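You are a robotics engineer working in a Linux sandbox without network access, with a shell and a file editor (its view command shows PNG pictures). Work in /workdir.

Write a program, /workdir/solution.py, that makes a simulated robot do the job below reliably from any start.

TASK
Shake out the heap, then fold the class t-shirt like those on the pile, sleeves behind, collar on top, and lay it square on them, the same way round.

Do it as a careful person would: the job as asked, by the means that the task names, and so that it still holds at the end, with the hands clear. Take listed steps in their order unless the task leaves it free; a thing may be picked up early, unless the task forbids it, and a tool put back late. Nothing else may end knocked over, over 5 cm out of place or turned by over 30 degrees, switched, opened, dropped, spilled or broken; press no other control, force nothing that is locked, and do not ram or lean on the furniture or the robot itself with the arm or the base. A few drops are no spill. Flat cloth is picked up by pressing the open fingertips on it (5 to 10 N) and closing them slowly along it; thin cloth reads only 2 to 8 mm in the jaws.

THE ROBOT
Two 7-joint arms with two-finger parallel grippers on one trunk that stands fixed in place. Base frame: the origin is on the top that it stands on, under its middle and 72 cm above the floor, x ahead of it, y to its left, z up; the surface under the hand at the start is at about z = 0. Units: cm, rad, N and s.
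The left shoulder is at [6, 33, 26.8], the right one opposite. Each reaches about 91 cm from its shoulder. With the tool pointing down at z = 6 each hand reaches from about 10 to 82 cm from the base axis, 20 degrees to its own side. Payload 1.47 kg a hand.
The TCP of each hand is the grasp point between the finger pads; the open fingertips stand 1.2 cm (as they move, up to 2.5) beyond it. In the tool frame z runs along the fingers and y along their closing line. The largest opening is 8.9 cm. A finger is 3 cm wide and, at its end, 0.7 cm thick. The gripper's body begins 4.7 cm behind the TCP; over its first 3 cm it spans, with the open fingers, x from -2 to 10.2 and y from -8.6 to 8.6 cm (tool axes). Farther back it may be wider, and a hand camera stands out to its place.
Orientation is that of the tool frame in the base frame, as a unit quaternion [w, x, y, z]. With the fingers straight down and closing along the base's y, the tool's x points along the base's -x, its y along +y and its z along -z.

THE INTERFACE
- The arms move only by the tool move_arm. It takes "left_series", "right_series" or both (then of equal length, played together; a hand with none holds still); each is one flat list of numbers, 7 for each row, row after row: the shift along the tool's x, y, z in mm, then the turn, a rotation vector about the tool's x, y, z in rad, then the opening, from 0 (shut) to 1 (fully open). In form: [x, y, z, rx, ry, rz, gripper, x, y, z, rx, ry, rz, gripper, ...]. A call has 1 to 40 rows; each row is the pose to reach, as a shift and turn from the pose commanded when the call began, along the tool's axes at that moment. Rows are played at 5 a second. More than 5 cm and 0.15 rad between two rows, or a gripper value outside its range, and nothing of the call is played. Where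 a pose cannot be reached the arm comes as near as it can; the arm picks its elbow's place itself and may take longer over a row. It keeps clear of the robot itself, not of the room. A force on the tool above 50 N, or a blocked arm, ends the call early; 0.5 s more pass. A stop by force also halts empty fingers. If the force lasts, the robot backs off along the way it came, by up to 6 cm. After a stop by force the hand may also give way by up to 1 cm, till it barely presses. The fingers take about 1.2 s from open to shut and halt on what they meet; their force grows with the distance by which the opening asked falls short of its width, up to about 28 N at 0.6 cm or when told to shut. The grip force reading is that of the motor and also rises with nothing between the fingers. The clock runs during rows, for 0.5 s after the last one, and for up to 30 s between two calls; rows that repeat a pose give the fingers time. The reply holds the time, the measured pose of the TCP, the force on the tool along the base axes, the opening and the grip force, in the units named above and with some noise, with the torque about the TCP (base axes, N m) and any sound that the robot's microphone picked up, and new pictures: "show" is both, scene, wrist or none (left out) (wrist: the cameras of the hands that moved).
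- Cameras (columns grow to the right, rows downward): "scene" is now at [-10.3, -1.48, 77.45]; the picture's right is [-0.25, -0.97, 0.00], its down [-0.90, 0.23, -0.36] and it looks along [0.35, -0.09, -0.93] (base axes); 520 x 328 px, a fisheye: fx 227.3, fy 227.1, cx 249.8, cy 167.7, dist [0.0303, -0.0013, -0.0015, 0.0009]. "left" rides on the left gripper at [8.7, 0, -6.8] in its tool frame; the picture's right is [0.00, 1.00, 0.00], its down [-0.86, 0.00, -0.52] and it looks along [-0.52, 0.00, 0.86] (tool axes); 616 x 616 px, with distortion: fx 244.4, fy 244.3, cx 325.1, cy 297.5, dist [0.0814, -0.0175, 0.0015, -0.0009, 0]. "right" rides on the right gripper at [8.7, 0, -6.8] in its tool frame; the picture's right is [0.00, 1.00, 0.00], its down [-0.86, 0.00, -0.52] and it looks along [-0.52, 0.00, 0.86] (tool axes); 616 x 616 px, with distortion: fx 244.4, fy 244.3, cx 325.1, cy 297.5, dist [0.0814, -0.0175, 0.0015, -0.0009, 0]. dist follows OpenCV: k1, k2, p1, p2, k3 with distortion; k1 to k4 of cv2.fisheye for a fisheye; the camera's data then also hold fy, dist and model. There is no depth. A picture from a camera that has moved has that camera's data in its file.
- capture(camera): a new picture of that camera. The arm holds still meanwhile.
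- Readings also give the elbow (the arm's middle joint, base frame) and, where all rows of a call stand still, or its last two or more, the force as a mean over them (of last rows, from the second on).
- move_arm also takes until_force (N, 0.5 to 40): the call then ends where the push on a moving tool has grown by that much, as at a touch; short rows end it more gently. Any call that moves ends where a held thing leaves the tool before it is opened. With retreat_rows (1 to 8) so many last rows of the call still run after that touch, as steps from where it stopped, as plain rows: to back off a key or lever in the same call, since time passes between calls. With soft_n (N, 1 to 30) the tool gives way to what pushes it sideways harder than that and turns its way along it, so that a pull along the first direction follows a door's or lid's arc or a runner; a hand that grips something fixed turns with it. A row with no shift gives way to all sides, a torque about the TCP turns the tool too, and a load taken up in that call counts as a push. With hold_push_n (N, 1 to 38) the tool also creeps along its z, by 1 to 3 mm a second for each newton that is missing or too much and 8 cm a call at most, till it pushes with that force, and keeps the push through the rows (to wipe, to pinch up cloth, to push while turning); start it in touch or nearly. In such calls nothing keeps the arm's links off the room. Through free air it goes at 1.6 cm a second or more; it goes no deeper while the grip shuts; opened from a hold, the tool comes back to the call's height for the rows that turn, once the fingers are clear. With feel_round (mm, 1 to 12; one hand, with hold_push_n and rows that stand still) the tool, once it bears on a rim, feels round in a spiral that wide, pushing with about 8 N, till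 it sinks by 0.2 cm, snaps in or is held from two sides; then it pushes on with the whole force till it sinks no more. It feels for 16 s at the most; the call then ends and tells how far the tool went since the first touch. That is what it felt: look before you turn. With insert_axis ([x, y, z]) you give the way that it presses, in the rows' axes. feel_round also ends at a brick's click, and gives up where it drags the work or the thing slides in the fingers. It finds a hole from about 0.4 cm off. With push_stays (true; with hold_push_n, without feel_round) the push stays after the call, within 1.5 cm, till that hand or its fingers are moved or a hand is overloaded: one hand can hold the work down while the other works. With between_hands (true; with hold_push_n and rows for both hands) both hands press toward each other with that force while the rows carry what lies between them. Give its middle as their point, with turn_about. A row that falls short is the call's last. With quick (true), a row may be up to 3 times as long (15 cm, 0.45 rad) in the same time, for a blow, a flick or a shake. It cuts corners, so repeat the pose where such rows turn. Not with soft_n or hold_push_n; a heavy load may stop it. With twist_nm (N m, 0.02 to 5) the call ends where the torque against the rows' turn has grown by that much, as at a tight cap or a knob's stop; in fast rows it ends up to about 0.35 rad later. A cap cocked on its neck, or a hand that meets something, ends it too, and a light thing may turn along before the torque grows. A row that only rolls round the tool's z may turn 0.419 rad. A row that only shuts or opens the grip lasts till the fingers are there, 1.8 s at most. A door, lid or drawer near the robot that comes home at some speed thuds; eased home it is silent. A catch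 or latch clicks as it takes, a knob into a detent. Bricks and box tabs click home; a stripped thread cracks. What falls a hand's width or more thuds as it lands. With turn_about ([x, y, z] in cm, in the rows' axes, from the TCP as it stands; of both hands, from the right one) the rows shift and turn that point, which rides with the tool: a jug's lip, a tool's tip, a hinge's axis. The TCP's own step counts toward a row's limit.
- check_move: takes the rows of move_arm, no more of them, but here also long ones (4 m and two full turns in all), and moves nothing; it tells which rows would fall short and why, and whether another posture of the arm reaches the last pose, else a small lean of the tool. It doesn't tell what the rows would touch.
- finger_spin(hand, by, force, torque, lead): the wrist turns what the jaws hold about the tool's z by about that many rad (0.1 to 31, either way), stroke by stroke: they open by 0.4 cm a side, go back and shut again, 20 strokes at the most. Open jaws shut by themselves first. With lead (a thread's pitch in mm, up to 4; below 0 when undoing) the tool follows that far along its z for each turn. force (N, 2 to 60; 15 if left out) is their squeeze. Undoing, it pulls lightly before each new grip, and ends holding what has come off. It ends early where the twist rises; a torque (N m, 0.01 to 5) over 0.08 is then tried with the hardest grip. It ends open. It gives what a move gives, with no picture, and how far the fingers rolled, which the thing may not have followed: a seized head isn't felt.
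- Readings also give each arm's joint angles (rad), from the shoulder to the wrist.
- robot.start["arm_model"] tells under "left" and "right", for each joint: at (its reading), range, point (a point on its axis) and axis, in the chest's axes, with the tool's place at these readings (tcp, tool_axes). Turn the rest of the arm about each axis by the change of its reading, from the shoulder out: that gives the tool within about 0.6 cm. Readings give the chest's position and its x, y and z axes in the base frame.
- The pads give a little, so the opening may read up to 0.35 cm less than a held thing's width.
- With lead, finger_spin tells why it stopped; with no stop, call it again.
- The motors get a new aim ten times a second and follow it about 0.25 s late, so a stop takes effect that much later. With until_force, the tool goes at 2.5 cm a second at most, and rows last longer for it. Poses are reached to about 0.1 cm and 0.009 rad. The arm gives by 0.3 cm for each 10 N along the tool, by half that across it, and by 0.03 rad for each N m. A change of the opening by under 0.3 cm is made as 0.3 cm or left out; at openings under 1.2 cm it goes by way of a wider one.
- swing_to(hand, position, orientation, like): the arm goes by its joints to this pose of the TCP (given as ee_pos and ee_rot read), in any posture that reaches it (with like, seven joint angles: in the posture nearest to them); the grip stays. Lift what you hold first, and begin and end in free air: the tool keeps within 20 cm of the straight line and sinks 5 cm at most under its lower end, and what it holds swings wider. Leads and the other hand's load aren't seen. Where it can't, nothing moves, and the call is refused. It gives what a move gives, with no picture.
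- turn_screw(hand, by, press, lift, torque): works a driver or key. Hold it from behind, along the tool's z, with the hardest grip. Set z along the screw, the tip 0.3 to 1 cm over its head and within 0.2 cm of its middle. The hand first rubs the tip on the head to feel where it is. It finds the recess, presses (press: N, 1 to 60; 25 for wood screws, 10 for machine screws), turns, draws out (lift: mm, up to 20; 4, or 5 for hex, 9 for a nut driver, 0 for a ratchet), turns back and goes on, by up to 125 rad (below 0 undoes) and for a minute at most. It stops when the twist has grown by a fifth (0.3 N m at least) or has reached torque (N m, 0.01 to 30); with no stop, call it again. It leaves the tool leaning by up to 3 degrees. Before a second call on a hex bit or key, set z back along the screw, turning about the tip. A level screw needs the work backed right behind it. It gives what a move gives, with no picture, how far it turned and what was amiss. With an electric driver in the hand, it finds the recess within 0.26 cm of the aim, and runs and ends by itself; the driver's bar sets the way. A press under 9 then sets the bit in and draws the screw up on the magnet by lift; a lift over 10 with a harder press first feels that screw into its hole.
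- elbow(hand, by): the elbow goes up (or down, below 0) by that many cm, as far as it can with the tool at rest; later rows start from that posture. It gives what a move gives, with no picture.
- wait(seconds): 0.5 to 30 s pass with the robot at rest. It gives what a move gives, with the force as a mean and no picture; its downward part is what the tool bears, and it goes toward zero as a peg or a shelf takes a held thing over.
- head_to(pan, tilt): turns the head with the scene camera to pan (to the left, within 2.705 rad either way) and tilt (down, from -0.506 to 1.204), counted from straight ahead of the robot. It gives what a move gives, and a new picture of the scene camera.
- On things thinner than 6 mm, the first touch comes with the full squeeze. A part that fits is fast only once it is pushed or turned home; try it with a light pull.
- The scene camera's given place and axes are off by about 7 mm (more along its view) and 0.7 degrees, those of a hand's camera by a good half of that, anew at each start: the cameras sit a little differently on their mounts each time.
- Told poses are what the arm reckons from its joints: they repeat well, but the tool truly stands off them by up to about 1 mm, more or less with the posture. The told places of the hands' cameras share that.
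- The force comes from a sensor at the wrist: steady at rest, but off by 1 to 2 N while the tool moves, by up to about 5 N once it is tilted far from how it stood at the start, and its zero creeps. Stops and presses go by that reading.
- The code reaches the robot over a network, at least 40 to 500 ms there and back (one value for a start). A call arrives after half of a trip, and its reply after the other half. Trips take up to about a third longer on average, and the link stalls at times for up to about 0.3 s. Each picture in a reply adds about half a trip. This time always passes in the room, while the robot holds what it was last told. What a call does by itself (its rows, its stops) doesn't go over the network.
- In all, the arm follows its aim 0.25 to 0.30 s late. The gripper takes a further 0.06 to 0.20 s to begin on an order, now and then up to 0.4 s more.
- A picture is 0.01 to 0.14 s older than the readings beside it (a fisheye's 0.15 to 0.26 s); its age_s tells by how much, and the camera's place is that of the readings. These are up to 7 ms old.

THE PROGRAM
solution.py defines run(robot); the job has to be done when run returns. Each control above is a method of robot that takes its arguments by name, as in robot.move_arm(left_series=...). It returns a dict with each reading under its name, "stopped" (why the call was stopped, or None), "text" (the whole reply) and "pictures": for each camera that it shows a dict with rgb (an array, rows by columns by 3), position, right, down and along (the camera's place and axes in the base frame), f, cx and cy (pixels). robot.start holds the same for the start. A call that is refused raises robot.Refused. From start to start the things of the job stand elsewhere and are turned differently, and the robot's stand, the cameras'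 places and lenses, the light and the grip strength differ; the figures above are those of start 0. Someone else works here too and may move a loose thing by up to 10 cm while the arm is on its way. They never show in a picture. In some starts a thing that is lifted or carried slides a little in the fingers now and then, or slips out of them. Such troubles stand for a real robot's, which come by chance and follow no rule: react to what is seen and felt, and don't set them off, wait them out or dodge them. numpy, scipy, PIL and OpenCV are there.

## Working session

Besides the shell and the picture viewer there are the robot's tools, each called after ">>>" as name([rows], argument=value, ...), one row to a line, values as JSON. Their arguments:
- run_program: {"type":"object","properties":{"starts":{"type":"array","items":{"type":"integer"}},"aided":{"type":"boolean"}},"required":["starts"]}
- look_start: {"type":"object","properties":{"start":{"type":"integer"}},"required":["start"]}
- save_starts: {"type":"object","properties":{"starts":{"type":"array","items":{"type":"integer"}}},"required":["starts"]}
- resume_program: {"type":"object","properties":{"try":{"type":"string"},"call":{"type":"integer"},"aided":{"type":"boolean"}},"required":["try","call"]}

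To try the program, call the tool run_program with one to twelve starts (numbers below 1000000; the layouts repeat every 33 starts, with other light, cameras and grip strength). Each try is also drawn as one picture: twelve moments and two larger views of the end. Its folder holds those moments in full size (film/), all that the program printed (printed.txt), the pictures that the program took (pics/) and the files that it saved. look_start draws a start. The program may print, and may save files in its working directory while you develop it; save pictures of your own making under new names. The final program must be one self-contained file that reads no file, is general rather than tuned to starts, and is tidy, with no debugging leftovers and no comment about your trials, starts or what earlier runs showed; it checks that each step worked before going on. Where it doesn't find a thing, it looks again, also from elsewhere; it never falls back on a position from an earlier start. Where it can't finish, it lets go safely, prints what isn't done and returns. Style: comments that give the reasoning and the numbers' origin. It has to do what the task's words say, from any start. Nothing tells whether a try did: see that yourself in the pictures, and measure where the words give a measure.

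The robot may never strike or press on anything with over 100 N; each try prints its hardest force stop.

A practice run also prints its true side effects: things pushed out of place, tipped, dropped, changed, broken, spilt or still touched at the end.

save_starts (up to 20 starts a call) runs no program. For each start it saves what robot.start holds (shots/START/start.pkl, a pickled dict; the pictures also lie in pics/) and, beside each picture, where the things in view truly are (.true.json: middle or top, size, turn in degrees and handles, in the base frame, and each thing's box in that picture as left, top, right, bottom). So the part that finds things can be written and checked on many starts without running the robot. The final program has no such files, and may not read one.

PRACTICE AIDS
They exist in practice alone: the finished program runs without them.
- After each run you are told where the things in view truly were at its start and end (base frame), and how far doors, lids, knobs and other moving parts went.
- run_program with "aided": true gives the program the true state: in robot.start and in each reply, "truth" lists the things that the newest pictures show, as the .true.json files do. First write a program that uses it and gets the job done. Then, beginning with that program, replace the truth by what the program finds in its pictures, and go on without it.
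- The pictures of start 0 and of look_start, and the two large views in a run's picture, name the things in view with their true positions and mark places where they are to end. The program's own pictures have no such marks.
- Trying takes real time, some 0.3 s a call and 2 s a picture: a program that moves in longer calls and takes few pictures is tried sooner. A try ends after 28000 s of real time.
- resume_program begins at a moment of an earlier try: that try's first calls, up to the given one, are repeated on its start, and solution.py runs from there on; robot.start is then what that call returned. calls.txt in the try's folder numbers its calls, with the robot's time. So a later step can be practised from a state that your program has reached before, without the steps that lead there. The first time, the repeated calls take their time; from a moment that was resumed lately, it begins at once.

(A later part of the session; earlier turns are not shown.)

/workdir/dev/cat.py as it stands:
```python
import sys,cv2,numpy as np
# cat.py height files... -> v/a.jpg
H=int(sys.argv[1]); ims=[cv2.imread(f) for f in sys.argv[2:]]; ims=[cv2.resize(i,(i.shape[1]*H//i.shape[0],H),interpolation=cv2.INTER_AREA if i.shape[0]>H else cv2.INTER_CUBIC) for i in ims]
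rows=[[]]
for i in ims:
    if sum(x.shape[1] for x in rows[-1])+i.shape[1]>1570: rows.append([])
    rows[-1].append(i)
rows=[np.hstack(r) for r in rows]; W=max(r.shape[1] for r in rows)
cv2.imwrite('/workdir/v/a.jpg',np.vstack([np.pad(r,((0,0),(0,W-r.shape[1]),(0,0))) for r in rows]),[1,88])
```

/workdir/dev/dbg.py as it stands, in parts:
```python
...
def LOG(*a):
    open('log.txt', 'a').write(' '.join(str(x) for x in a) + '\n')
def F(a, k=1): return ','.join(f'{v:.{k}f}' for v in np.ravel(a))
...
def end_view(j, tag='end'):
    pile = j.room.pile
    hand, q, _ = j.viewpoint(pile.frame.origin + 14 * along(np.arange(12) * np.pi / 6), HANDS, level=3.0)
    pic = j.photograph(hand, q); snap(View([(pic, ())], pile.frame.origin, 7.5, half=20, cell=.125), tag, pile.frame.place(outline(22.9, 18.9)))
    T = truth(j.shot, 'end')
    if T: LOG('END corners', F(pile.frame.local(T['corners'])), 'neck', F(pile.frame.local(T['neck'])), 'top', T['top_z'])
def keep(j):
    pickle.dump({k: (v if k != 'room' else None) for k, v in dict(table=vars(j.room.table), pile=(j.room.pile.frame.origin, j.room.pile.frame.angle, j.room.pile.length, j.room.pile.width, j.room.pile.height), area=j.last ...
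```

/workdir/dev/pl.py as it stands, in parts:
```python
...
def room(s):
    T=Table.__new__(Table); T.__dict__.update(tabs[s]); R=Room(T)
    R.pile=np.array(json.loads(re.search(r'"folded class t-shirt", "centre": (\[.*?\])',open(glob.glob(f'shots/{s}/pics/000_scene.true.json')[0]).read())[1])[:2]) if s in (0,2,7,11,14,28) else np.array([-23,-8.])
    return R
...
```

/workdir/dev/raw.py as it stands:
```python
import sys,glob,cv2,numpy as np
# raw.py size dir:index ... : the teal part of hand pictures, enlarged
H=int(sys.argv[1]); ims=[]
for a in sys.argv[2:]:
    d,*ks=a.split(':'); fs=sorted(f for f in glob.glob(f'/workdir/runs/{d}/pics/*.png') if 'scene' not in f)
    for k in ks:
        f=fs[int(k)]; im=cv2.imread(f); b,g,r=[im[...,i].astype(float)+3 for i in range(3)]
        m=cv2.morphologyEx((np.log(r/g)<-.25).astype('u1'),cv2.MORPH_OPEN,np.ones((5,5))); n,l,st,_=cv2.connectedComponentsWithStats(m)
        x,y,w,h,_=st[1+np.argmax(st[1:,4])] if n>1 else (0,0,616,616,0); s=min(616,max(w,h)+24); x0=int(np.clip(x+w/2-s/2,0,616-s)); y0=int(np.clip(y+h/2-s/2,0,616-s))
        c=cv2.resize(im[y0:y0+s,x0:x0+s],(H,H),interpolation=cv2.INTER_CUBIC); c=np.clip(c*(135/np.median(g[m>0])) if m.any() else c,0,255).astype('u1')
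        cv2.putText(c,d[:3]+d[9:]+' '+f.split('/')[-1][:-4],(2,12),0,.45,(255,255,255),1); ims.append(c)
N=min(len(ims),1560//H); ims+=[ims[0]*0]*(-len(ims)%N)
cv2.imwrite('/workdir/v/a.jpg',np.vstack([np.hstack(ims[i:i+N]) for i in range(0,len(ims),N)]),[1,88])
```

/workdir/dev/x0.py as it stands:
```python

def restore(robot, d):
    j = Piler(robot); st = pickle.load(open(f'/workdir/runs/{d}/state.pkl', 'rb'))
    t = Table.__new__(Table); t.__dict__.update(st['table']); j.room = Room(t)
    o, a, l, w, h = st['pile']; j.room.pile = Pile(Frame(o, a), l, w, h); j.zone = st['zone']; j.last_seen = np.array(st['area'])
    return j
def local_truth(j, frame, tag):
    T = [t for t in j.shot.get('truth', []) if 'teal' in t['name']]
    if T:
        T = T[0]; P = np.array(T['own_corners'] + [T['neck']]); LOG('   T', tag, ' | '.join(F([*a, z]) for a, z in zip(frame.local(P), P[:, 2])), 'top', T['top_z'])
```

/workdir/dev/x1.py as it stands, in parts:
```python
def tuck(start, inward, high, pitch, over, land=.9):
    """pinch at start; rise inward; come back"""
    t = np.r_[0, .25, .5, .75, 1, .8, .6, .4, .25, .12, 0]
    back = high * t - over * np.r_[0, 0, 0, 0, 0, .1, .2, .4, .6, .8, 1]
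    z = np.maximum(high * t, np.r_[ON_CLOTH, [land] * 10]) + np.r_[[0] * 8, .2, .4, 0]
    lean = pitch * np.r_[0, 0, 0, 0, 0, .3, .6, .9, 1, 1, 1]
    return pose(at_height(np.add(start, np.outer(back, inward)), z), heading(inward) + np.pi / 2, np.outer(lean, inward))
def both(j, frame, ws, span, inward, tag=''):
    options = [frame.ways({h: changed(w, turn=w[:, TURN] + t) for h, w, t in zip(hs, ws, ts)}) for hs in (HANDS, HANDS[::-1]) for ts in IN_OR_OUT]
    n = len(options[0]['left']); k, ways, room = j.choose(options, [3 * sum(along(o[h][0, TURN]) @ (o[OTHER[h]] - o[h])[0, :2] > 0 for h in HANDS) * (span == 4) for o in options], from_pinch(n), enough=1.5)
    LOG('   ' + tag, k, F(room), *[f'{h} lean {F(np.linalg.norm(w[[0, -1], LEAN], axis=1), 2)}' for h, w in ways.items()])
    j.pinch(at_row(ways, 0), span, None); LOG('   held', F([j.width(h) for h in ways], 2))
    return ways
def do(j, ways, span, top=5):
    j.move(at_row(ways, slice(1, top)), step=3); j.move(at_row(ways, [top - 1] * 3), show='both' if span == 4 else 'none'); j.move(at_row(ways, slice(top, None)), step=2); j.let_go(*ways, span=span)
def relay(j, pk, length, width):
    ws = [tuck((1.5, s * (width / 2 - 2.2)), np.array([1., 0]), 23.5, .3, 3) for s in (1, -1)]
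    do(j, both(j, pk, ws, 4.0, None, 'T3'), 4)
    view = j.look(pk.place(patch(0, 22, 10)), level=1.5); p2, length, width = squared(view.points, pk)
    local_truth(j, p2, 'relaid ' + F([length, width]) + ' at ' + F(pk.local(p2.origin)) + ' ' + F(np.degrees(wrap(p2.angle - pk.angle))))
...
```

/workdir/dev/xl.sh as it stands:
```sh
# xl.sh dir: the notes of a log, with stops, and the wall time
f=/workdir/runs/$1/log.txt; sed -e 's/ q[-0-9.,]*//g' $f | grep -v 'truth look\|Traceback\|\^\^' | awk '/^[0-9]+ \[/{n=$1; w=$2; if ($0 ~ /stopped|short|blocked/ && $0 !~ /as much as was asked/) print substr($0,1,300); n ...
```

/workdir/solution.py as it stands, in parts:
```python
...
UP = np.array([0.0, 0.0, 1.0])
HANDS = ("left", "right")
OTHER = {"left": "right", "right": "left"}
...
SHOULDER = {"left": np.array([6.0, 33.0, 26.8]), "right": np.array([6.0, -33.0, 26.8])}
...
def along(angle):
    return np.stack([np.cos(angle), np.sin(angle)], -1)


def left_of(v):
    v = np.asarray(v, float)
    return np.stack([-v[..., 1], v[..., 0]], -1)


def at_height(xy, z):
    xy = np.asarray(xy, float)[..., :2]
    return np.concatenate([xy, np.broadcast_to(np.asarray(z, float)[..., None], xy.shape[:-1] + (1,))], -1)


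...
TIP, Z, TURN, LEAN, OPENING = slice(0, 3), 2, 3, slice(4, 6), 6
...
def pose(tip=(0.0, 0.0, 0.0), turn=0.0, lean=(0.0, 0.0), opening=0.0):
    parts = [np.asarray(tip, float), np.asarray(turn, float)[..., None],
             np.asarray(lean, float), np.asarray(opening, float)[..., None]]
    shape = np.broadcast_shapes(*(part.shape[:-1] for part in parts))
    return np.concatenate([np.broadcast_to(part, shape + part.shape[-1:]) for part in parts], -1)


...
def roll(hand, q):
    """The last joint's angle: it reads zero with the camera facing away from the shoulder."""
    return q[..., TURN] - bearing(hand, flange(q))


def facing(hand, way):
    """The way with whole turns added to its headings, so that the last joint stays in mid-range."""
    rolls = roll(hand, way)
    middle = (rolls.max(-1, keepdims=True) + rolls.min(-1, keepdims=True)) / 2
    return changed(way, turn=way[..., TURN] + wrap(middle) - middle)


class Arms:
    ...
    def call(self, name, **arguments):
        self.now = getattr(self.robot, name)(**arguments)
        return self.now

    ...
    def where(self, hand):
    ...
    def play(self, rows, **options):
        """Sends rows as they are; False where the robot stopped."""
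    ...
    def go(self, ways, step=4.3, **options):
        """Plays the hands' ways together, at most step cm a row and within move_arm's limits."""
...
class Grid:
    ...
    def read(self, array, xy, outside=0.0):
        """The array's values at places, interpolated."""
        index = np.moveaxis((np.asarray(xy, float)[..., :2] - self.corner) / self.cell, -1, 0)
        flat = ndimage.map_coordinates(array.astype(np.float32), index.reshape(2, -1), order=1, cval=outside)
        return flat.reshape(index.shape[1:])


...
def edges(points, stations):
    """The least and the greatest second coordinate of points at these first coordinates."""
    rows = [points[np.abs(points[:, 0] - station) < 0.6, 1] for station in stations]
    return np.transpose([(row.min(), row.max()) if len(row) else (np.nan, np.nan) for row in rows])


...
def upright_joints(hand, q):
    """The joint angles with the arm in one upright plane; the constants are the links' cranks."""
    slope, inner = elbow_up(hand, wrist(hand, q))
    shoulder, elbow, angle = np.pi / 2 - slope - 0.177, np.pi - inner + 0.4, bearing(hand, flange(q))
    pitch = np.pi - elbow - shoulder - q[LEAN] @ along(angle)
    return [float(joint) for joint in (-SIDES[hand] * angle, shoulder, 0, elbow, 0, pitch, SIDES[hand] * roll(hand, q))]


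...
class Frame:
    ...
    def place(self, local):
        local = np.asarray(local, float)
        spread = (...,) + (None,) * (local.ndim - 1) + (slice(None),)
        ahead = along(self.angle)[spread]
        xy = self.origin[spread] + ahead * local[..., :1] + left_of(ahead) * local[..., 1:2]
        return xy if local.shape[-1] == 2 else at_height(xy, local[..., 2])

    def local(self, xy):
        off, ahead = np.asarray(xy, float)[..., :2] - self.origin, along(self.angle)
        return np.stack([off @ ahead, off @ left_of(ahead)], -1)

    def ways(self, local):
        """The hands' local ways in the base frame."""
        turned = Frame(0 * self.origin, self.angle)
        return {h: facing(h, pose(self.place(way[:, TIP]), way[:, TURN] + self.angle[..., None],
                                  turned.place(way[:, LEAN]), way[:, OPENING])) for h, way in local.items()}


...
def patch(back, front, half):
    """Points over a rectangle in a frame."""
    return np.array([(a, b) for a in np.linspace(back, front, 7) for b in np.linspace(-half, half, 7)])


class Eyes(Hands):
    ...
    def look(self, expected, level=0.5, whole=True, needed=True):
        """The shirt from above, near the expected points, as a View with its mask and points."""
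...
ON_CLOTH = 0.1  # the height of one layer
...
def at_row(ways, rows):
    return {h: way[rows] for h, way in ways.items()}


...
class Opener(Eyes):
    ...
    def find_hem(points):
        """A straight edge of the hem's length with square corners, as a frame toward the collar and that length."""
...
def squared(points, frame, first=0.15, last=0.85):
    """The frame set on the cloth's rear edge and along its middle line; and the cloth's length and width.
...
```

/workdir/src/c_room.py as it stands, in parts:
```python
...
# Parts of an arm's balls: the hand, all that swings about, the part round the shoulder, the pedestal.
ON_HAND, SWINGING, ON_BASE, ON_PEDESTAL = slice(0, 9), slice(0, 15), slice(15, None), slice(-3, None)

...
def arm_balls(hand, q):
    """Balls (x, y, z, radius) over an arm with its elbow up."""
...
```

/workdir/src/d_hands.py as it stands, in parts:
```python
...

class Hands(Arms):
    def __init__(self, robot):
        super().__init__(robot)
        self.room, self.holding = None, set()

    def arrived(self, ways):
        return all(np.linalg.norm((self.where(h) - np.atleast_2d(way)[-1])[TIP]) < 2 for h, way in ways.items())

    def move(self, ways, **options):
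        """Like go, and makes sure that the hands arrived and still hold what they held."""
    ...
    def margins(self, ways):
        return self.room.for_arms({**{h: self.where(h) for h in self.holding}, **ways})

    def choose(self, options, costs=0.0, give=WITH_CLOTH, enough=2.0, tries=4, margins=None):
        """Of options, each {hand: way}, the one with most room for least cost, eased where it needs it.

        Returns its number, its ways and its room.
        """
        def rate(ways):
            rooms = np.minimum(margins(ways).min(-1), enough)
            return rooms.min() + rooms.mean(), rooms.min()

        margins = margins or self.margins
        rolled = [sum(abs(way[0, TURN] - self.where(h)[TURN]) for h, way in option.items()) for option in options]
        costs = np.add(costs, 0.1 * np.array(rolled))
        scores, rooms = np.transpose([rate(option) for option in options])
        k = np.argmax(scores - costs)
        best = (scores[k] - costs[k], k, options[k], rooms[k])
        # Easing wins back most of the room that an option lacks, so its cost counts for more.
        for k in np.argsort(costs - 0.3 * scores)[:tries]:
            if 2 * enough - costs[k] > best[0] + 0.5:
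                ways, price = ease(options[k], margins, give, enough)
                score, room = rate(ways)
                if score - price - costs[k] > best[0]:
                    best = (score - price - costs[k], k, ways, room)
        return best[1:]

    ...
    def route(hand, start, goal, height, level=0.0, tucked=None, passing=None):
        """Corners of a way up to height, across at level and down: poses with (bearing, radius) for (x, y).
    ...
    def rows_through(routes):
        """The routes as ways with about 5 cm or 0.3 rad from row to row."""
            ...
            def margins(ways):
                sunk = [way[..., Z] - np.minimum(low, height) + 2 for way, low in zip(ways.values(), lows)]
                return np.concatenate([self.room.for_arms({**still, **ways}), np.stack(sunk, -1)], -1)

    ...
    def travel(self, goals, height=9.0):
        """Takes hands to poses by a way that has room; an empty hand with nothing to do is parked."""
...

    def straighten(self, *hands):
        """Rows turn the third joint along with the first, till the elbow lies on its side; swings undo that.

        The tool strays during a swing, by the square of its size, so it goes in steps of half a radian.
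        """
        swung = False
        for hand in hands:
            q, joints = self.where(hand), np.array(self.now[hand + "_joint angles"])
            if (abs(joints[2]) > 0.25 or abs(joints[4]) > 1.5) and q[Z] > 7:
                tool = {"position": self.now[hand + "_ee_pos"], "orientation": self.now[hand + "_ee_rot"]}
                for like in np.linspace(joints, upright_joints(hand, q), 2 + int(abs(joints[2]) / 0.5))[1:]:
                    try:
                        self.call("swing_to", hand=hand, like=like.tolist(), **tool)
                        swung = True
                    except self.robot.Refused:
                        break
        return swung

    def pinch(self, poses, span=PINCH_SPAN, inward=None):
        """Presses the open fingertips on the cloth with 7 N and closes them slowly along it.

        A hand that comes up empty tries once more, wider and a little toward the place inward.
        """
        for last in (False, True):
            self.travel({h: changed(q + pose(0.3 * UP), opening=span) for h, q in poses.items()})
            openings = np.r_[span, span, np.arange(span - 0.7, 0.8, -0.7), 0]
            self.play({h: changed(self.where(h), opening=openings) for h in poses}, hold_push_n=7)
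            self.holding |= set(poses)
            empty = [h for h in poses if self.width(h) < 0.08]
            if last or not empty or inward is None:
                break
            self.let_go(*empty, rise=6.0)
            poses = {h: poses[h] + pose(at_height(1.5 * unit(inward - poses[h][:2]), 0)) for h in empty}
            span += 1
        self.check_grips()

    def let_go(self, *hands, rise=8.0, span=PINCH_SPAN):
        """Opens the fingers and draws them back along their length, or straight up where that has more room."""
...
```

>>> run_program(starts=[29,30,31,32])

```text
start 29: the program ran to its end; ended at 43 s after 22 calls; force stops 0; side effects: none; picture: runs/019_start29/film.png
truly, at the start (base frame, cm): teal class t-shirt middle [23.0, 6.1, 3.2], its own corners (two of the hem, then the upper outer ends) [[18.0, 12.3, 0.1], [22.9, 6.9, 0.1], [17.9, -3.7, 0.1], [26.0, 15.1, 0.1]], the middle of its top edge [26.1, -2.0, 0.5], 21% lying open
truly, at the end (base frame, cm): teal class t-shirt middle [23.0, 6.1, 3.2], its own corners (two of the hem, then the upper outer ends) [[18.0, 12.3, 0.1], [22.9, 6.9, 0.1], [17.9, -3.7, 0.1], [26.0, 15.1, 0.1]], the middle of its top edge [26.1, -2.0, 0.5], 21% lying open; folded class t-shirt middle [-20.4, -8.2, 5.2], turned -135.0 degrees; folded class t-shirt middle [-20.3, -8.3, 3.1], turned -135.0 degrees; folded class t-shirt middle [-20.4, -8.8, 1.0], turned -136.0 degrees

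start 30: the program ran to its end; ended at 44 s after 26 calls; force stops 0; side effects: none; picture: runs/019_start30/film.png
truly, at the start (base frame, cm): teal class t-shirt middle [23.6, 8.8, 3.2], its own corners (two of the hem, then the upper outer ends) [[19.5, 15.6, 0.1], [23.6, 9.6, 0.1], [17.1, -0.1, 0.1], [27.9, 17.2, 0.1]], the middle of its top edge [25.5, 0.3, 0.5], 20% lying open
truly, at the end (base frame, cm): teal class t-shirt middle [23.6, 8.8, 3.2], its own corners (two of the hem, then the upper outer ends) [[19.5, 15.6, 0.1], [23.6, 9.6, 0.1], [17.1, -0.1, 0.1], [27.9, 17.2, 0.1]], the middle of its top edge [25.5, 0.3, 0.5], 20% lying open; folded class t-shirt middle [-22.0, -5.1, 5.2], turned -132.0 degrees; folded class t-shirt middle [-21.6, -5.2, 3.1], turned -132.0 degrees; folded class t-shirt middle [-21.6, -5.8, 1.0], turned -133.0 degrees

start 31: the program ran to its end; ended at 38 s after 22 calls; force stops 0; side effects: none; picture: runs/019_start31/film.png
truly, at the start (base frame, cm): teal class t-shirt middle [23.2, 0.5, 3.2], its own corners (two of the hem, then the upper outer ends) [[16.1, 4.1, 0.1], [22.8, 1.2, 0.1], [22.6, -10.5, 0.1], [22.3, 9.9, 0.1]], the middle of its top edge [29.3, -5.6, 0.5], 21% lying open
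truly, at the end (base frame, cm): teal class t-shirt middle [23.2, 0.5, 3.2], its own corners (two of the hem, then the upper outer ends) [[16.1, 4.1, 0.1], [22.8, 1.2, 0.1], [22.6, -10.5, 0.1], [22.3, 9.9, 0.1]], the middle of its top edge [29.3, -5.6, 0.5], 21% lying open; folded class t-shirt middle [-21.1, -14.1, 5.2], turned -136.0 degrees; folded class t-shirt middle [-21.0, -14.3, 3.1], turned -135.0 degrees; folded class t-shirt middle [-21.1, -14.8, 1.0], turned -136.0 degrees

start 32: the program ran to its end; ended at 39 s after 23 calls; force stops 0; side effects: none; picture: runs/019_start32/film.png
truly, at the start (base frame, cm): teal class t-shirt middle [26.5, 10.6, 3.2], its own corners (two of the hem, then the upper outer ends) [[22.5, 17.4, 0.1], [26.5, 11.3, 0.1], [20.0, 1.6, 0.1], [30.8, 19.0, 0.1]], the middle of its top edge [28.3, 2.1, 0.5], 20% lying open
truly, at the end (base frame, cm): teal class t-shirt middle [26.5, 10.6, 3.2], its own corners (two of the hem, then the upper outer ends) [[22.5, 17.4, 0.1], [26.5, 11.3, 0.1], [20.0, 1.6, 0.1], [30.8, 19.0, 0.1]], the middle of its top edge [28.3, 2.1, 0.5], 20% lying open; folded class t-shirt middle [-22.5, -9.1, 5.2], turned -124.0 degrees; folded class t-shirt middle [-22.0, -8.9, 3.1], turned -124.0 degrees; folded class t-shirt middle [-21.9, -9.4, 1.0], turned -125.0 degrees
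```

```bash
cd /workdir; for d in runs/018* runs/019*; do echo $d $(grep -v '^[0-9]' $d/log.txt | tail -2 | cut -c1-150); done
```

```text
runs/018_start16 pile -23.8,-7.4 -47.0 21.6,17.8,5.0
runs/018_start17 pile -28.2,-3.6 -16.7 21.2,17.7,5.8
runs/018_start18 pile -20.3,-10.2 -46.6 21.4,17.7,5.0
runs/018_start19 pile -27.7,-9.1 -67.2 21.8,17.9,4.6
runs/018_start20 pile -22.3,-9.5 -45.0 21.6,17.7,4.6
runs/018_start21 pile -18.0,-9.2 -33.7 21.6,17.8,4.8
runs/018_start22 pile -21.1,-6.3 -63.4 22.0,17.9,5.4
runs/018_start23 pile -23.5,-15.0 -34.5 21.3,17.7,5.6
runs/018_start24 pile -19.0,-12.4 -57.5 21.5,17.7,5.4
runs/018_start25 pile -25.4,-7.8 -27.9 21.8,17.9,5.4
runs/018_start26 pile -25.3,-1.9 -26.6 21.6,17.8,6.0
runs/018_start27 pile -22.3,-5.7 -24.8 21.9,18.1,5.2
runs/019_start29 pile -20.2,-8.5 -45.0 21.4,17.7,5.2
runs/019_start30 pile -21.6,-4.6 -42.7 21.3,17.7,6.2
runs/019_start31 pile -21.1,-13.9 -45.0 21.2,17.7,5.2
runs/019_start32 pile -22.3,-9.0 -33.7 21.6,17.8,5.6
```

```bash
cd /workdir; python3 - <<'E'
p='src/d_hands.py'; s=open(p).read()
a=s.index('    def straighten(self'); b=s.index('    def pinch(self')
s=s[:a]+'''    def straighten(self, *hands):
        """Rows turn the third joint along with the first, till the elbow lies on its side; this sets it up again."""
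        def askew(hand):
            joints = self.now[hand + "_joint angles"]
            return max(abs(joints[0] - upright_joints(hand, self.where(hand))[0]), abs(joints[2]), abs(joints[4]) / 2)

        crooked = [hand for hand in hands if askew(hand) > 0.35]
        for hand in crooked:
            q = self.where(hand)
            try:
                self.call("elbow", hand=hand, by=30)
                # A swing also rights a wrist that has flipped, but the tool strays by some cm on the way.
                if askew(hand) > 0.6 and q[Z] > 7 and np.linalg.norm((q - self.where(OTHER[hand]))[TIP]) > 24:
                    self.call("swing_to", hand=hand, position=self.now[hand + "_ee_pos"],
                              orientation=self.now[hand + "_ee_rot"], like=upright_joints(hand, q))
            except self.robot.Refused:
                pass
        return bool(crooked)

'''+s[b:]
open(p,'w').write(s)
p='dev/x1.py'; s=open(p).read()
s=s[:s.index('def relay')].replace("j.move(at_row(ways, [top - 1] * 3), show='both' if span == 4 else 'none'); ","")
s+='''def onehand(j, pk, length, width):
    pile = j.room.pile; h = 'right'; P = pile.frame
    start = pk.ways({h: pose([(1.5, 0, ON_CLOTH), (1.5, 0, 33)], np.pi / 2)})[h]
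    t = np.linspace(1, 0, 9); lay = P.ways({h: pose(np.c_[-10.4 + 22.5 * np.r_[1, t], 0 * np.r_[1, t], np.r_[33, 7.3 + 22 * t]], np.pi / 2, np.c_[.3 * np.r_[0, 1 - t], 0 * np.r_[0, t]])})[h]
    j.pinch({h: start[0]}, 4.0); LOG('   held', j.width(h))
    j.move({h: start[1]}, step=2.5, show='both')
    way = j.rows_through({h: j.route(h, j.where(h), lay[0], 33, 33, 19., np.pi / 2 * np.sign(roll(h, j.where(h))))})[h]
    n = len(way) // 2; LOG('   way', F(j.margins({h: way}).min()), F(way[::3, :4]))
    j.move({h: way[1:n]}, step=3); j.straighten(h); j.move({h: way[n:]}, step=3); j.straighten(h); j.call('head_to', pan=-2.3, tilt=1.2)
    j.move({h: lay[1:]}, step=2); j.let_go(h, span=4.0); end_view(j)
    j.travel({h: facing(h, pose([at_height(P.origin, 11)], P.angle, opening=7))[0]}, 13); j.move({h: j.where(h) - pose(5 * UP)}, until_force=2.5)
    j.play({h: [j.where(h)] * 4}, hold_push_n=3); j.go({h: j.where(h) + pose(at_height(2.5 * along(P.angle), 0), .2)}, step=.6, hold_push_n=3); j.let_go(h, span=7); end_view(j)
@guarded
def run(robot):
    j = restore(robot, '010_start34')
    view = j.look(j.last_seen); frame, length, width = squared(view.points, j.find_hem(view.points)[0], .08, .5)
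    for s in (1, -1):
        loc = frame.local(view.points); r, l = edges(loc, [3, 5, 7]); c = np.mean(edges(loc, loc[:, 0].max() - np.array([1.5, 2.2, 2.9])))
        bs = [8.5, c + 7.4] if s > 0 else [np.mean(l) - 17.8, c - 8.5]
        top = edges(loc[:, ::-1], [bs[1] + s * 1.7])[1][0]; LOG('   pinch', F(bs), F([c, top]))
        ws = [tuck((a, b), np.array([0., -s]), 15, .3, .4 if s > 0 else 0) for a, b in zip((2.0, top - 1.7), bs)]
        do(j, both(j, frame, ws, 3.5, None, 'side'), 3.5)
        view = j.look(frame.place(patch(0, length, 16)), level=.8); local_truth(j, frame, 'side ' + F(edges(frame.local(view.points), [2, 10, 20, 30, 36]).T))
    frame, length, width = squared(view.points, frame); fold = length - 23.2
    r, l = np.mean(edges(frame.local(view.points), fold + np.array([-1., 0, 1])), 1); LOG('   strip', F([length, width, r, l]))
    ws = [tuck((fold, b), np.array([1., 0]), fold + .5, .3, 1.5) for b in (l - 1.8, r + 1.8)]
    do(j, both(j, frame, ws, 4.0, None, 'half'), 4)
    view = j.look(frame.place(patch(fold, length, 10)), level=1.5); pk, length, width = squared(view.points, frame)
    local_truth(j, pk, 'packet ' + F([length, width]) + ' w ' + F(np.diff(edges(pk.local(view.points), [2, 6, 10, 14, 18]), axis=0))); keep(j)
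    onehand(j, pk, length, width)
'''
open(p,'w').write(s)
E
cat src/*.py dev/dbg.py dev/x0.py dev/x1.py > solution.py
```

```text
(no output)
```

>>> resume_program(try="010_start34", call=83, aided=true)

```text
start 34: the program ran to its end; ended at 308 s after 49 calls; force stops 0; side effects: class tee is still touched; picture: runs/020_start34/film.png
truly, at the start (base frame, cm): teal class t-shirt middle [20.2, 1.6, 3.2], its own corners (two of the hem, then the upper outer ends) [[14.1, 6.7, 0.1], [20.0, 2.3, 0.1], [17.2, -9.0, 0.1], [21.4, 11.0, 0.1]], the middle of its top edge [24.9, -5.7, 0.5], 21% lying open
truly, at the end (base frame, cm): teal class t-shirt middle [33.7, -2.7, 1.6], its own corners (two of the hem, then the upper outer ends) [[41.5, -1.8, 1.4], [34.6, 8.3, 0.9], [38.1, 1.7, 0.4], [37.1, 3.4, 1.5]], the middle of its top edge [41.6, 5.2, 0.2], 28% lying open
```

```bash
cd /workdir; d=runs/020_start34; sh dev/xl.sh 020_start34 | grep -v File | head -24; grep 'truth end' $d/log.txt; grep -A1 -B1 straighten $d/log.txt | grep '^[0-9]' | sed 's/ w[-0-9.]* F[-0-9]*//g' | cut -c1-200 | head -12;  ls $d/pics | grep png | tr '\n' ' '
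```

```text
@9 pinch 8.5,7.8 0.4,39.5
@9 side 4 1.5 right lean 0.02,0.30 left lean 0.00,0.30
@20 held 0.40,0.36
@27 T side -13.7,10.6,-14.1,10.3,-14.0,9.7,-16.7,9.5,-17.2,9.6 1.3,-15.0,1.2 | -0.6,5.4,1.0 | 32.2,-3.3,0.1 | 34.9,-13.8,0.1 | 40.8,1.5,0.2 top 2.4
@27 pinch -7.3,-7.3 1.2,39.3
@27 side 6 1.4 right lean 0.08,0.30 left lean 0.00,0.30
@36 held 0.40,0.40
@41 T side -8.0,8.8,-7.9,8.9,-7.8,8.7,-8.2,8.4,-8.4,8.4 0.7,-1.5,0.1 | -0.7,4.2,0.8 | 31.3,-4.3,0.1 | 32.1,3.4,0.5 | 40.8,0.1,0.2 top 2.7
@41 strip 42.8,16.6,-8.2,8.3
@41 half 5 1.3 right lean 0.23,0.40 left lean 0.18,0.24
@47 held 0.60,0.68
49 [445 t=308.0 c=2] do<run L 32.2,-12.8,1.8,-0.8,0.1,0.2 w0.64 F-0 R 23.4,-3.7,1.8,2.3,0.3,0.2 w0.56 F0 stopped in row 16 (right hand): the arm was blocked (arm near the robot's body); the commanded pose is now the measured one 
@49 try: f(robot)
@49 do(j, both(j, frame, ws, 4.0, None, 'half'), 4)
@49 j.move(at_row(ways, slice(1, top)), step=3); j.move(at_row(ways, slice(top, None)), step=2); j.let_go(*ways, span=span)
@49 raise Setback(self.now["stopped"] or "a hand fell short of where it was sent")
@49 <run_path>.Setback: stopped in row 16 (right hand): the arm was blocked (arm near the robot's body); the commanded pose is now the measured one
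@49 
[445
1 [3 t=199.8 c=0] straighten<travel L 13.6,17.7,23.3,0.0,0.0,-0.0 q0.8,-1.2,0.2,2.7,0.2,1.6,0.9 R 29.5,-37.8,43.3,-0.2,-0.0,0.0 q-0.3,-0.7,0.0,1.9,0.0,1.9,-0.0  
2 [5 t=202.3 c=0] follow<travel L 25.8,-9.7,32.9,0.8,-0.0,0.0 q0.5,-0.0,0.6,1.7,0.0,1.5,1.9 R 29.5,-37.8,43.3,-0.2,-0.0,0.0 q-0.3,-0.7,0.0,1.9,0.0,1.9,-0.0  
3 [6 t=203.4 c=0] straighten<follow L 25.8,-9.6,32.9,0.8,-0.0,0.0 q0.5,-0.0,0.6,1.7,0.0,1.5,1.9 R 29.5,-37.8,43.3,-0.2,-0.0,0.0 q-0.3,-0.7,0.0,1.9,0.0,1.9,-0.0  
4 [8 t=205.1 c=0] straighten<follow L 25.8,-9.6,32.9,0.8,-0.0,0.0 q0.5,-0.0,0.6,1.7,0.0,1.5,1.9 R 29.5,-37.8,43.3,-0.2,-0.0,0.0 q-0.3,-0.7,0.0,1.9,0.0,1.9,-0.0  
6 [11 t=206.8 c=1] straighten<travel L 25.8,-9.6,32.9,0.8,-0.0,0.0 q0.5,-0.0,0.6,1.7,0.0,1.5,1.9 R 29.5,-37.8,43.3,-0.2,-0.0,0.0 q-0.3,-0.7,0.0,1.9,0.0,1.9,-0.0  
7 [12 t=208.5 c=1] straighten<travel L 25.8,-9.6,32.9,0.8,-0.0,0.0 q0.5,-0.0,0.6,1.7,0.0,1.5,1.9 R 29.5,-37.8,43.3,-0.2,-0.0,0.0 q-0.3,-0.7,0.0,1.9,0.0,1.9,-0.0  
8 [14 t=210.6 c=1] follow<travel L 34.4,4.7,23.0,0.8,-0.0,0.0 q0.4,-0.3,0.4,2.2,0.1,1.2,1.5 R 29.5,-37.8,43.3,-0.2,-0.0,0.0 q-0.3,-0.7,0.0,1.9,0.0,1.9,-0.0  
9 [16 t=211.7 c=1] straighten<follow L 34.4,4.6,23.0,0.8,-0.0,0.0 q0.4,-0.3,0.4,2.2,0.1,1.2,1.5 R 29.5,-37.8,43.3,-0.2,-0.0,0.0 q-0.3,-0.7,0.0,1.9,0.0,1.9,-0.0  
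11 [19 t=213.6 c=1] straighten<travel L 34.4,4.6,23.0,0.8,-0.0,0.0 q0.4,-0.3,0.4,2.2,0.1,1.2,1.5 R 29.5,-37.8,43.3,-0.2,-0.0,0.0 q-0.3,-0.7,0.0,1.9,0.0,1.9,-0.0  
12 [21 t=215.8 c=1] follow<travel L 35.5,7.9,15.3,0.8,0.0,-0.0 q0.3,-0.2,0.4,2.4,0.1,0.9,1.4 R 23.2,-20.5,24.5,0.3,-0.0,-0.0 q0.1,-1.0,0.3,2.6,0.3,1.5,-0.1  
13 [22 t=217.2 c=1] straighten<follow L 35.5,7.9,15.3,0.8,0.0,-0.0 q0.3,-0.2,0.4,2.4,0.1,0.9,1.4 R 23.2,-20.5,24.5,0.3,-0.0,-0.0 q0.4,-1.0,0.2,2.6,0.1,1.5,0.1  
14 [23 t=218.3 c=1] straighten<follow L 35.5,7.9,15.3,0.8,0.0,-0.0 q0.3,-0.2,0.4,2.4,0.1,0.9,1.4 R 23.2,-20.5,24.5,0.3,-0.0,-0.0 q0.4,-1.0,0.2,2.6,0.1,1.5,0.1  
110_left.png 115_left.png 121_left.png 142_left.png 158_right.png 
```

```bash
cd /workdir; python3 - <<'E'
p='src/d_hands.py'; s=open(p).read()
a=s.index('    def straighten(self'); b=s.index('    def pinch(self')
s=s[:a]+'''    def straighten(self, *hands):
        """Rows turn the third joint along with the first, till the elbow lies on its side; this sets it up again."""
        before = self.now
        for hand in hands:
            q = self.where(hand)
            upright = upright_joints(hand, q)
            try:
                if np.linalg.norm(self.now[hand + "_elbow"] - arm_balls(hand, q)[ELBOW, :3]) > 5:
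                    self.call("elbow", hand=hand, by=30)
                # A swing also takes joints back from their ends, but the tool strays by some cm on the way.
                clear = q[Z] > 7 and np.linalg.norm((q - self.where(OTHER[hand]))[TIP]) > 24
                if clear and np.abs(np.subtract(self.now[hand + "_joint angles"], upright))[[0, 2, 4]].max() > 0.9:
                    self.call("swing_to", hand=hand, position=self.now[hand + "_ee_pos"],
                              orientation=self.now[hand + "_ee_rot"], like=upright)
            except self.robot.Refused:
                pass
        return self.now is not before

'''+s[b:]
s=s.replace('''        costs = np.add(costs, 0.1 * np.array(rolled))
''','''        costs = np.add(costs, 0.1 * np.array(rolled)) + [2.5 * crossed(option) for option in options]
''')
s=s.replace('''class Hands(Arms):''','''def crossed(ways):
    """Whether, seen from above, one arm passes over the other anywhere on these ways."""
    if len(ways) < 2:
        return False
    ends = {h: way[:, :2] for h, way in ways.items()}
    sides = [[np.sum(left_of(ends[h] - SHOULDER[h][:2]) * (p - ends[h]), -1) for p in (ends[OTHER[h]], SHOULDER[OTHER[h]][:2])]
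             for h in HANDS]
    return bool(np.any(np.all(np.prod(sides, 1) < 0, 0)))


class Hands(Arms):''')
open(p,'w').write(s)
p='src/c_room.py'; s=open(p).read()
s=s.replace("ON_HAND, SWINGING, ON_BASE, ON_PEDESTAL = slice(0, 9), slice(0, 15), slice(15, None), slice(-3, None)","ON_HAND, SWINGING, ON_BASE, ON_PEDESTAL, ELBOW = slice(0, 9), slice(0, 15), slice(15, None), slice(-3, None), 13")
open(p,'w').write(s)
E
cat src/*.py dev/dbg.py dev/x0.py dev/x1.py > solution.py
```

```text
(no output)
```

>>> resume_program(try="010_start34", call=83, aided=true)

```text
start 34: the program ran to its end; ended at 372 s after 70 calls; force stops 0; side effects: none; picture: runs/021_start34/film.png
truly, at the start (base frame, cm): teal class t-shirt middle [20.2, 1.6, 3.2], its own corners (two of the hem, then the upper outer ends) [[14.1, 6.7, 0.1], [20.0, 2.3, 0.1], [17.2, -9.0, 0.1], [21.4, 11.0, 0.1]], the middle of its top edge [24.9, -5.7, 0.5], 21% lying open
truly, at the end (base frame, cm): teal class t-shirt middle [-27.1, -18.9, 7.9], its own corners (two of the hem, then the upper outer ends) [[-27.7, -27.1, 8.0], [-18.8, -18.8, 7.3], [-23.9, -24.7, 6.3], [-20.1, -19.4, 7.7]], the middle of its top edge [-21.8, -24.2, 6.4], 25% lying open; folded class t-shirt middle [-26.2, -18.1, 5.2], turned -139.0 degrees; folded class t-shirt middle [-26.4, -18.4, 3.1], turned -138.0 degrees; folded class t-shirt middle [-26.5, -19.0, 1.0], turned -140.0 degrees
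```

```bash
cd /workdir; d=runs/021_start34; sh dev/xl.sh 021_start34 | grep -v File | head -24; grep 'truth end' $d/log.txt; grep -c straighten $d/log.txt;  ls $d/pics | grep png | tr '\n' ' '
```

```text
@4 pinch 8.5,7.8 0.4,39.5
@4 side 4 1.5 right lean 0.02,0.30 left lean 0.00,0.30
@12 held 0.40,0.36
@19 T side -13.8,10.6,-14.1,10.1,-14.1,9.7,-16.7,9.5,-17.2,9.6 1.3,-15.1,1.2 | -0.7,5.3,1.0 | 31.7,-3.2,0.1 | 34.9,-13.9,0.1 | 40.6,1.5,0.2 top 2.3
@19 pinch -7.3,-7.6 0.9,39.1
@19 side 6 1.4 right lean 0.08,0.30 left lean 0.00,0.30
@29 held 0.40,0.36
@37 T side -8.5,8.4,-8.2,8.2,-8.1,8.3,-8.4,8.1,-8.9,8.0 0.9,-1.7,0.1 | -0.7,2.9,1.0 | 31.0,-4.0,0.1 | 31.9,1.0,0.5 | 40.5,-0.1,0.2 top 3.5
@37 strip 42.3,16.4,-8.1,8.4
@37 half 1 1.3 left lean 0.01,0.30 right lean 0.00,0.30
@43 held 0.48,0.68
45 [507 t=301.0 c=3] do<run L 23.5,-4.1,1.9,-3.9,0.2,0.2 w0.4 F-0 R 31.5,-14.0,1.1,-0.8,0.2,0.2 w0.64 F2 left hand out of reach, approached as far as the arm can: row 16 (row 16: the arm would meet the other arm; short by 1.6 cm and 0.0 rad)
@49 T packet 22.3,19.4 w 16.8,17.9,18.9,20.0,19.5 15.7,-4.1,1.7 | 16.7,5.2,0.8 | 15.7,-2.8,0.6 | 16.0,4.0,2.3 | 21.8,-0.1,0.2 top 4.0
@52 held 0.52
@53 way 1.4 27.0,-9.1,32.6,2.3,21.4,-15.5,33.0,2.3,15.0,-16.3,33.0,2.6,2.4,-14.3,33.0,3.3,-8.6,-20.8,33.0,4.0,-12.5,-28.5,33.0,4.2,-12.5,-28.5,33.0,3.3,-12.5,-28.5,33.0,2.5,-12.5,-28.5,33.0,1
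@62 truth end own [[-29.5, -25.4, 8.0], [-19.6, -18.5, 7.1], [-24.9, -24.6, 6.3], [-21.3, -18.6, 8.1]] neck [-22.6, -23.9, 6.4] open 0.24 top 11.0 corners [[-28.0, -7.0, 6.6], [-39.4, -15.4, 
@62 END corners -9.3,6.2,-10.7,-7.8,8.4,-10.1,9.8,5.6 neck 6.9,-1.0 top 11.0
@69 truth end own [[-27.7, -27.1, 8.0], [-18.8, -18.8, 7.3], [-23.9, -24.7, 6.3], [-20.1, -19.4, 7.7]] neck [-21.8, -24.2, 6.4] open 0.25 top 10.9 corners [[-27.9, -7.4, 7.3], [-39.2, -16.8, 
@69 END corners -9.0,6.1,-9.5,-8.6,11.0,-9.2,11.1,6.4 neck 7.6,-0.7 top 10.9
[934
   truth end own [[-29.5, -25.4, 8.0], [-19.6, -18.5, 7.1], [-24.9, -24.6, 6.3], [-21.3, -18.6, 8.1]] neck [-22.6, -23.9, 6.4] open 0.24 top 11.0 corners [[-28.0, -7.0, 6.6], [-39.4, -15.4, 7.7], [-28.3, -31.1, 6.8], [-15.7, -21.7, 7.2]]
   truth end own [[-27.7, -27.1, 8.0], [-18.8, -18.8, 7.3], [-23.9, -24.7, 6.3], [-20.1, -19.4, 7.7]] neck [-21.8, -24.2, 6.4] open 0.25 top 10.9 corners [[-27.9, -7.4, 7.3], [-39.2, -16.8, 7.6], [-25.9, -32.4, 6.2], [-14.2, -22.1, 7.4]]
17
110_left.png 113_left.png 115_left.png 133_left.png 153_right.png 168_right.png 171_right.png 171_scene.png 178_scene.png 182_right.png 190_right.png 
```

```bash
cd /workdir; d=runs/021_start34/pics; python3 dev/raw.py 390 021_start34:4:5:7:8; cp v/a.jpg v/b.jpg; python3 dev/cat.py 390 v/b.jpg $d/171_right.png $d/171_scene.png $d/178_scene.png
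```

```text
(no output)
```

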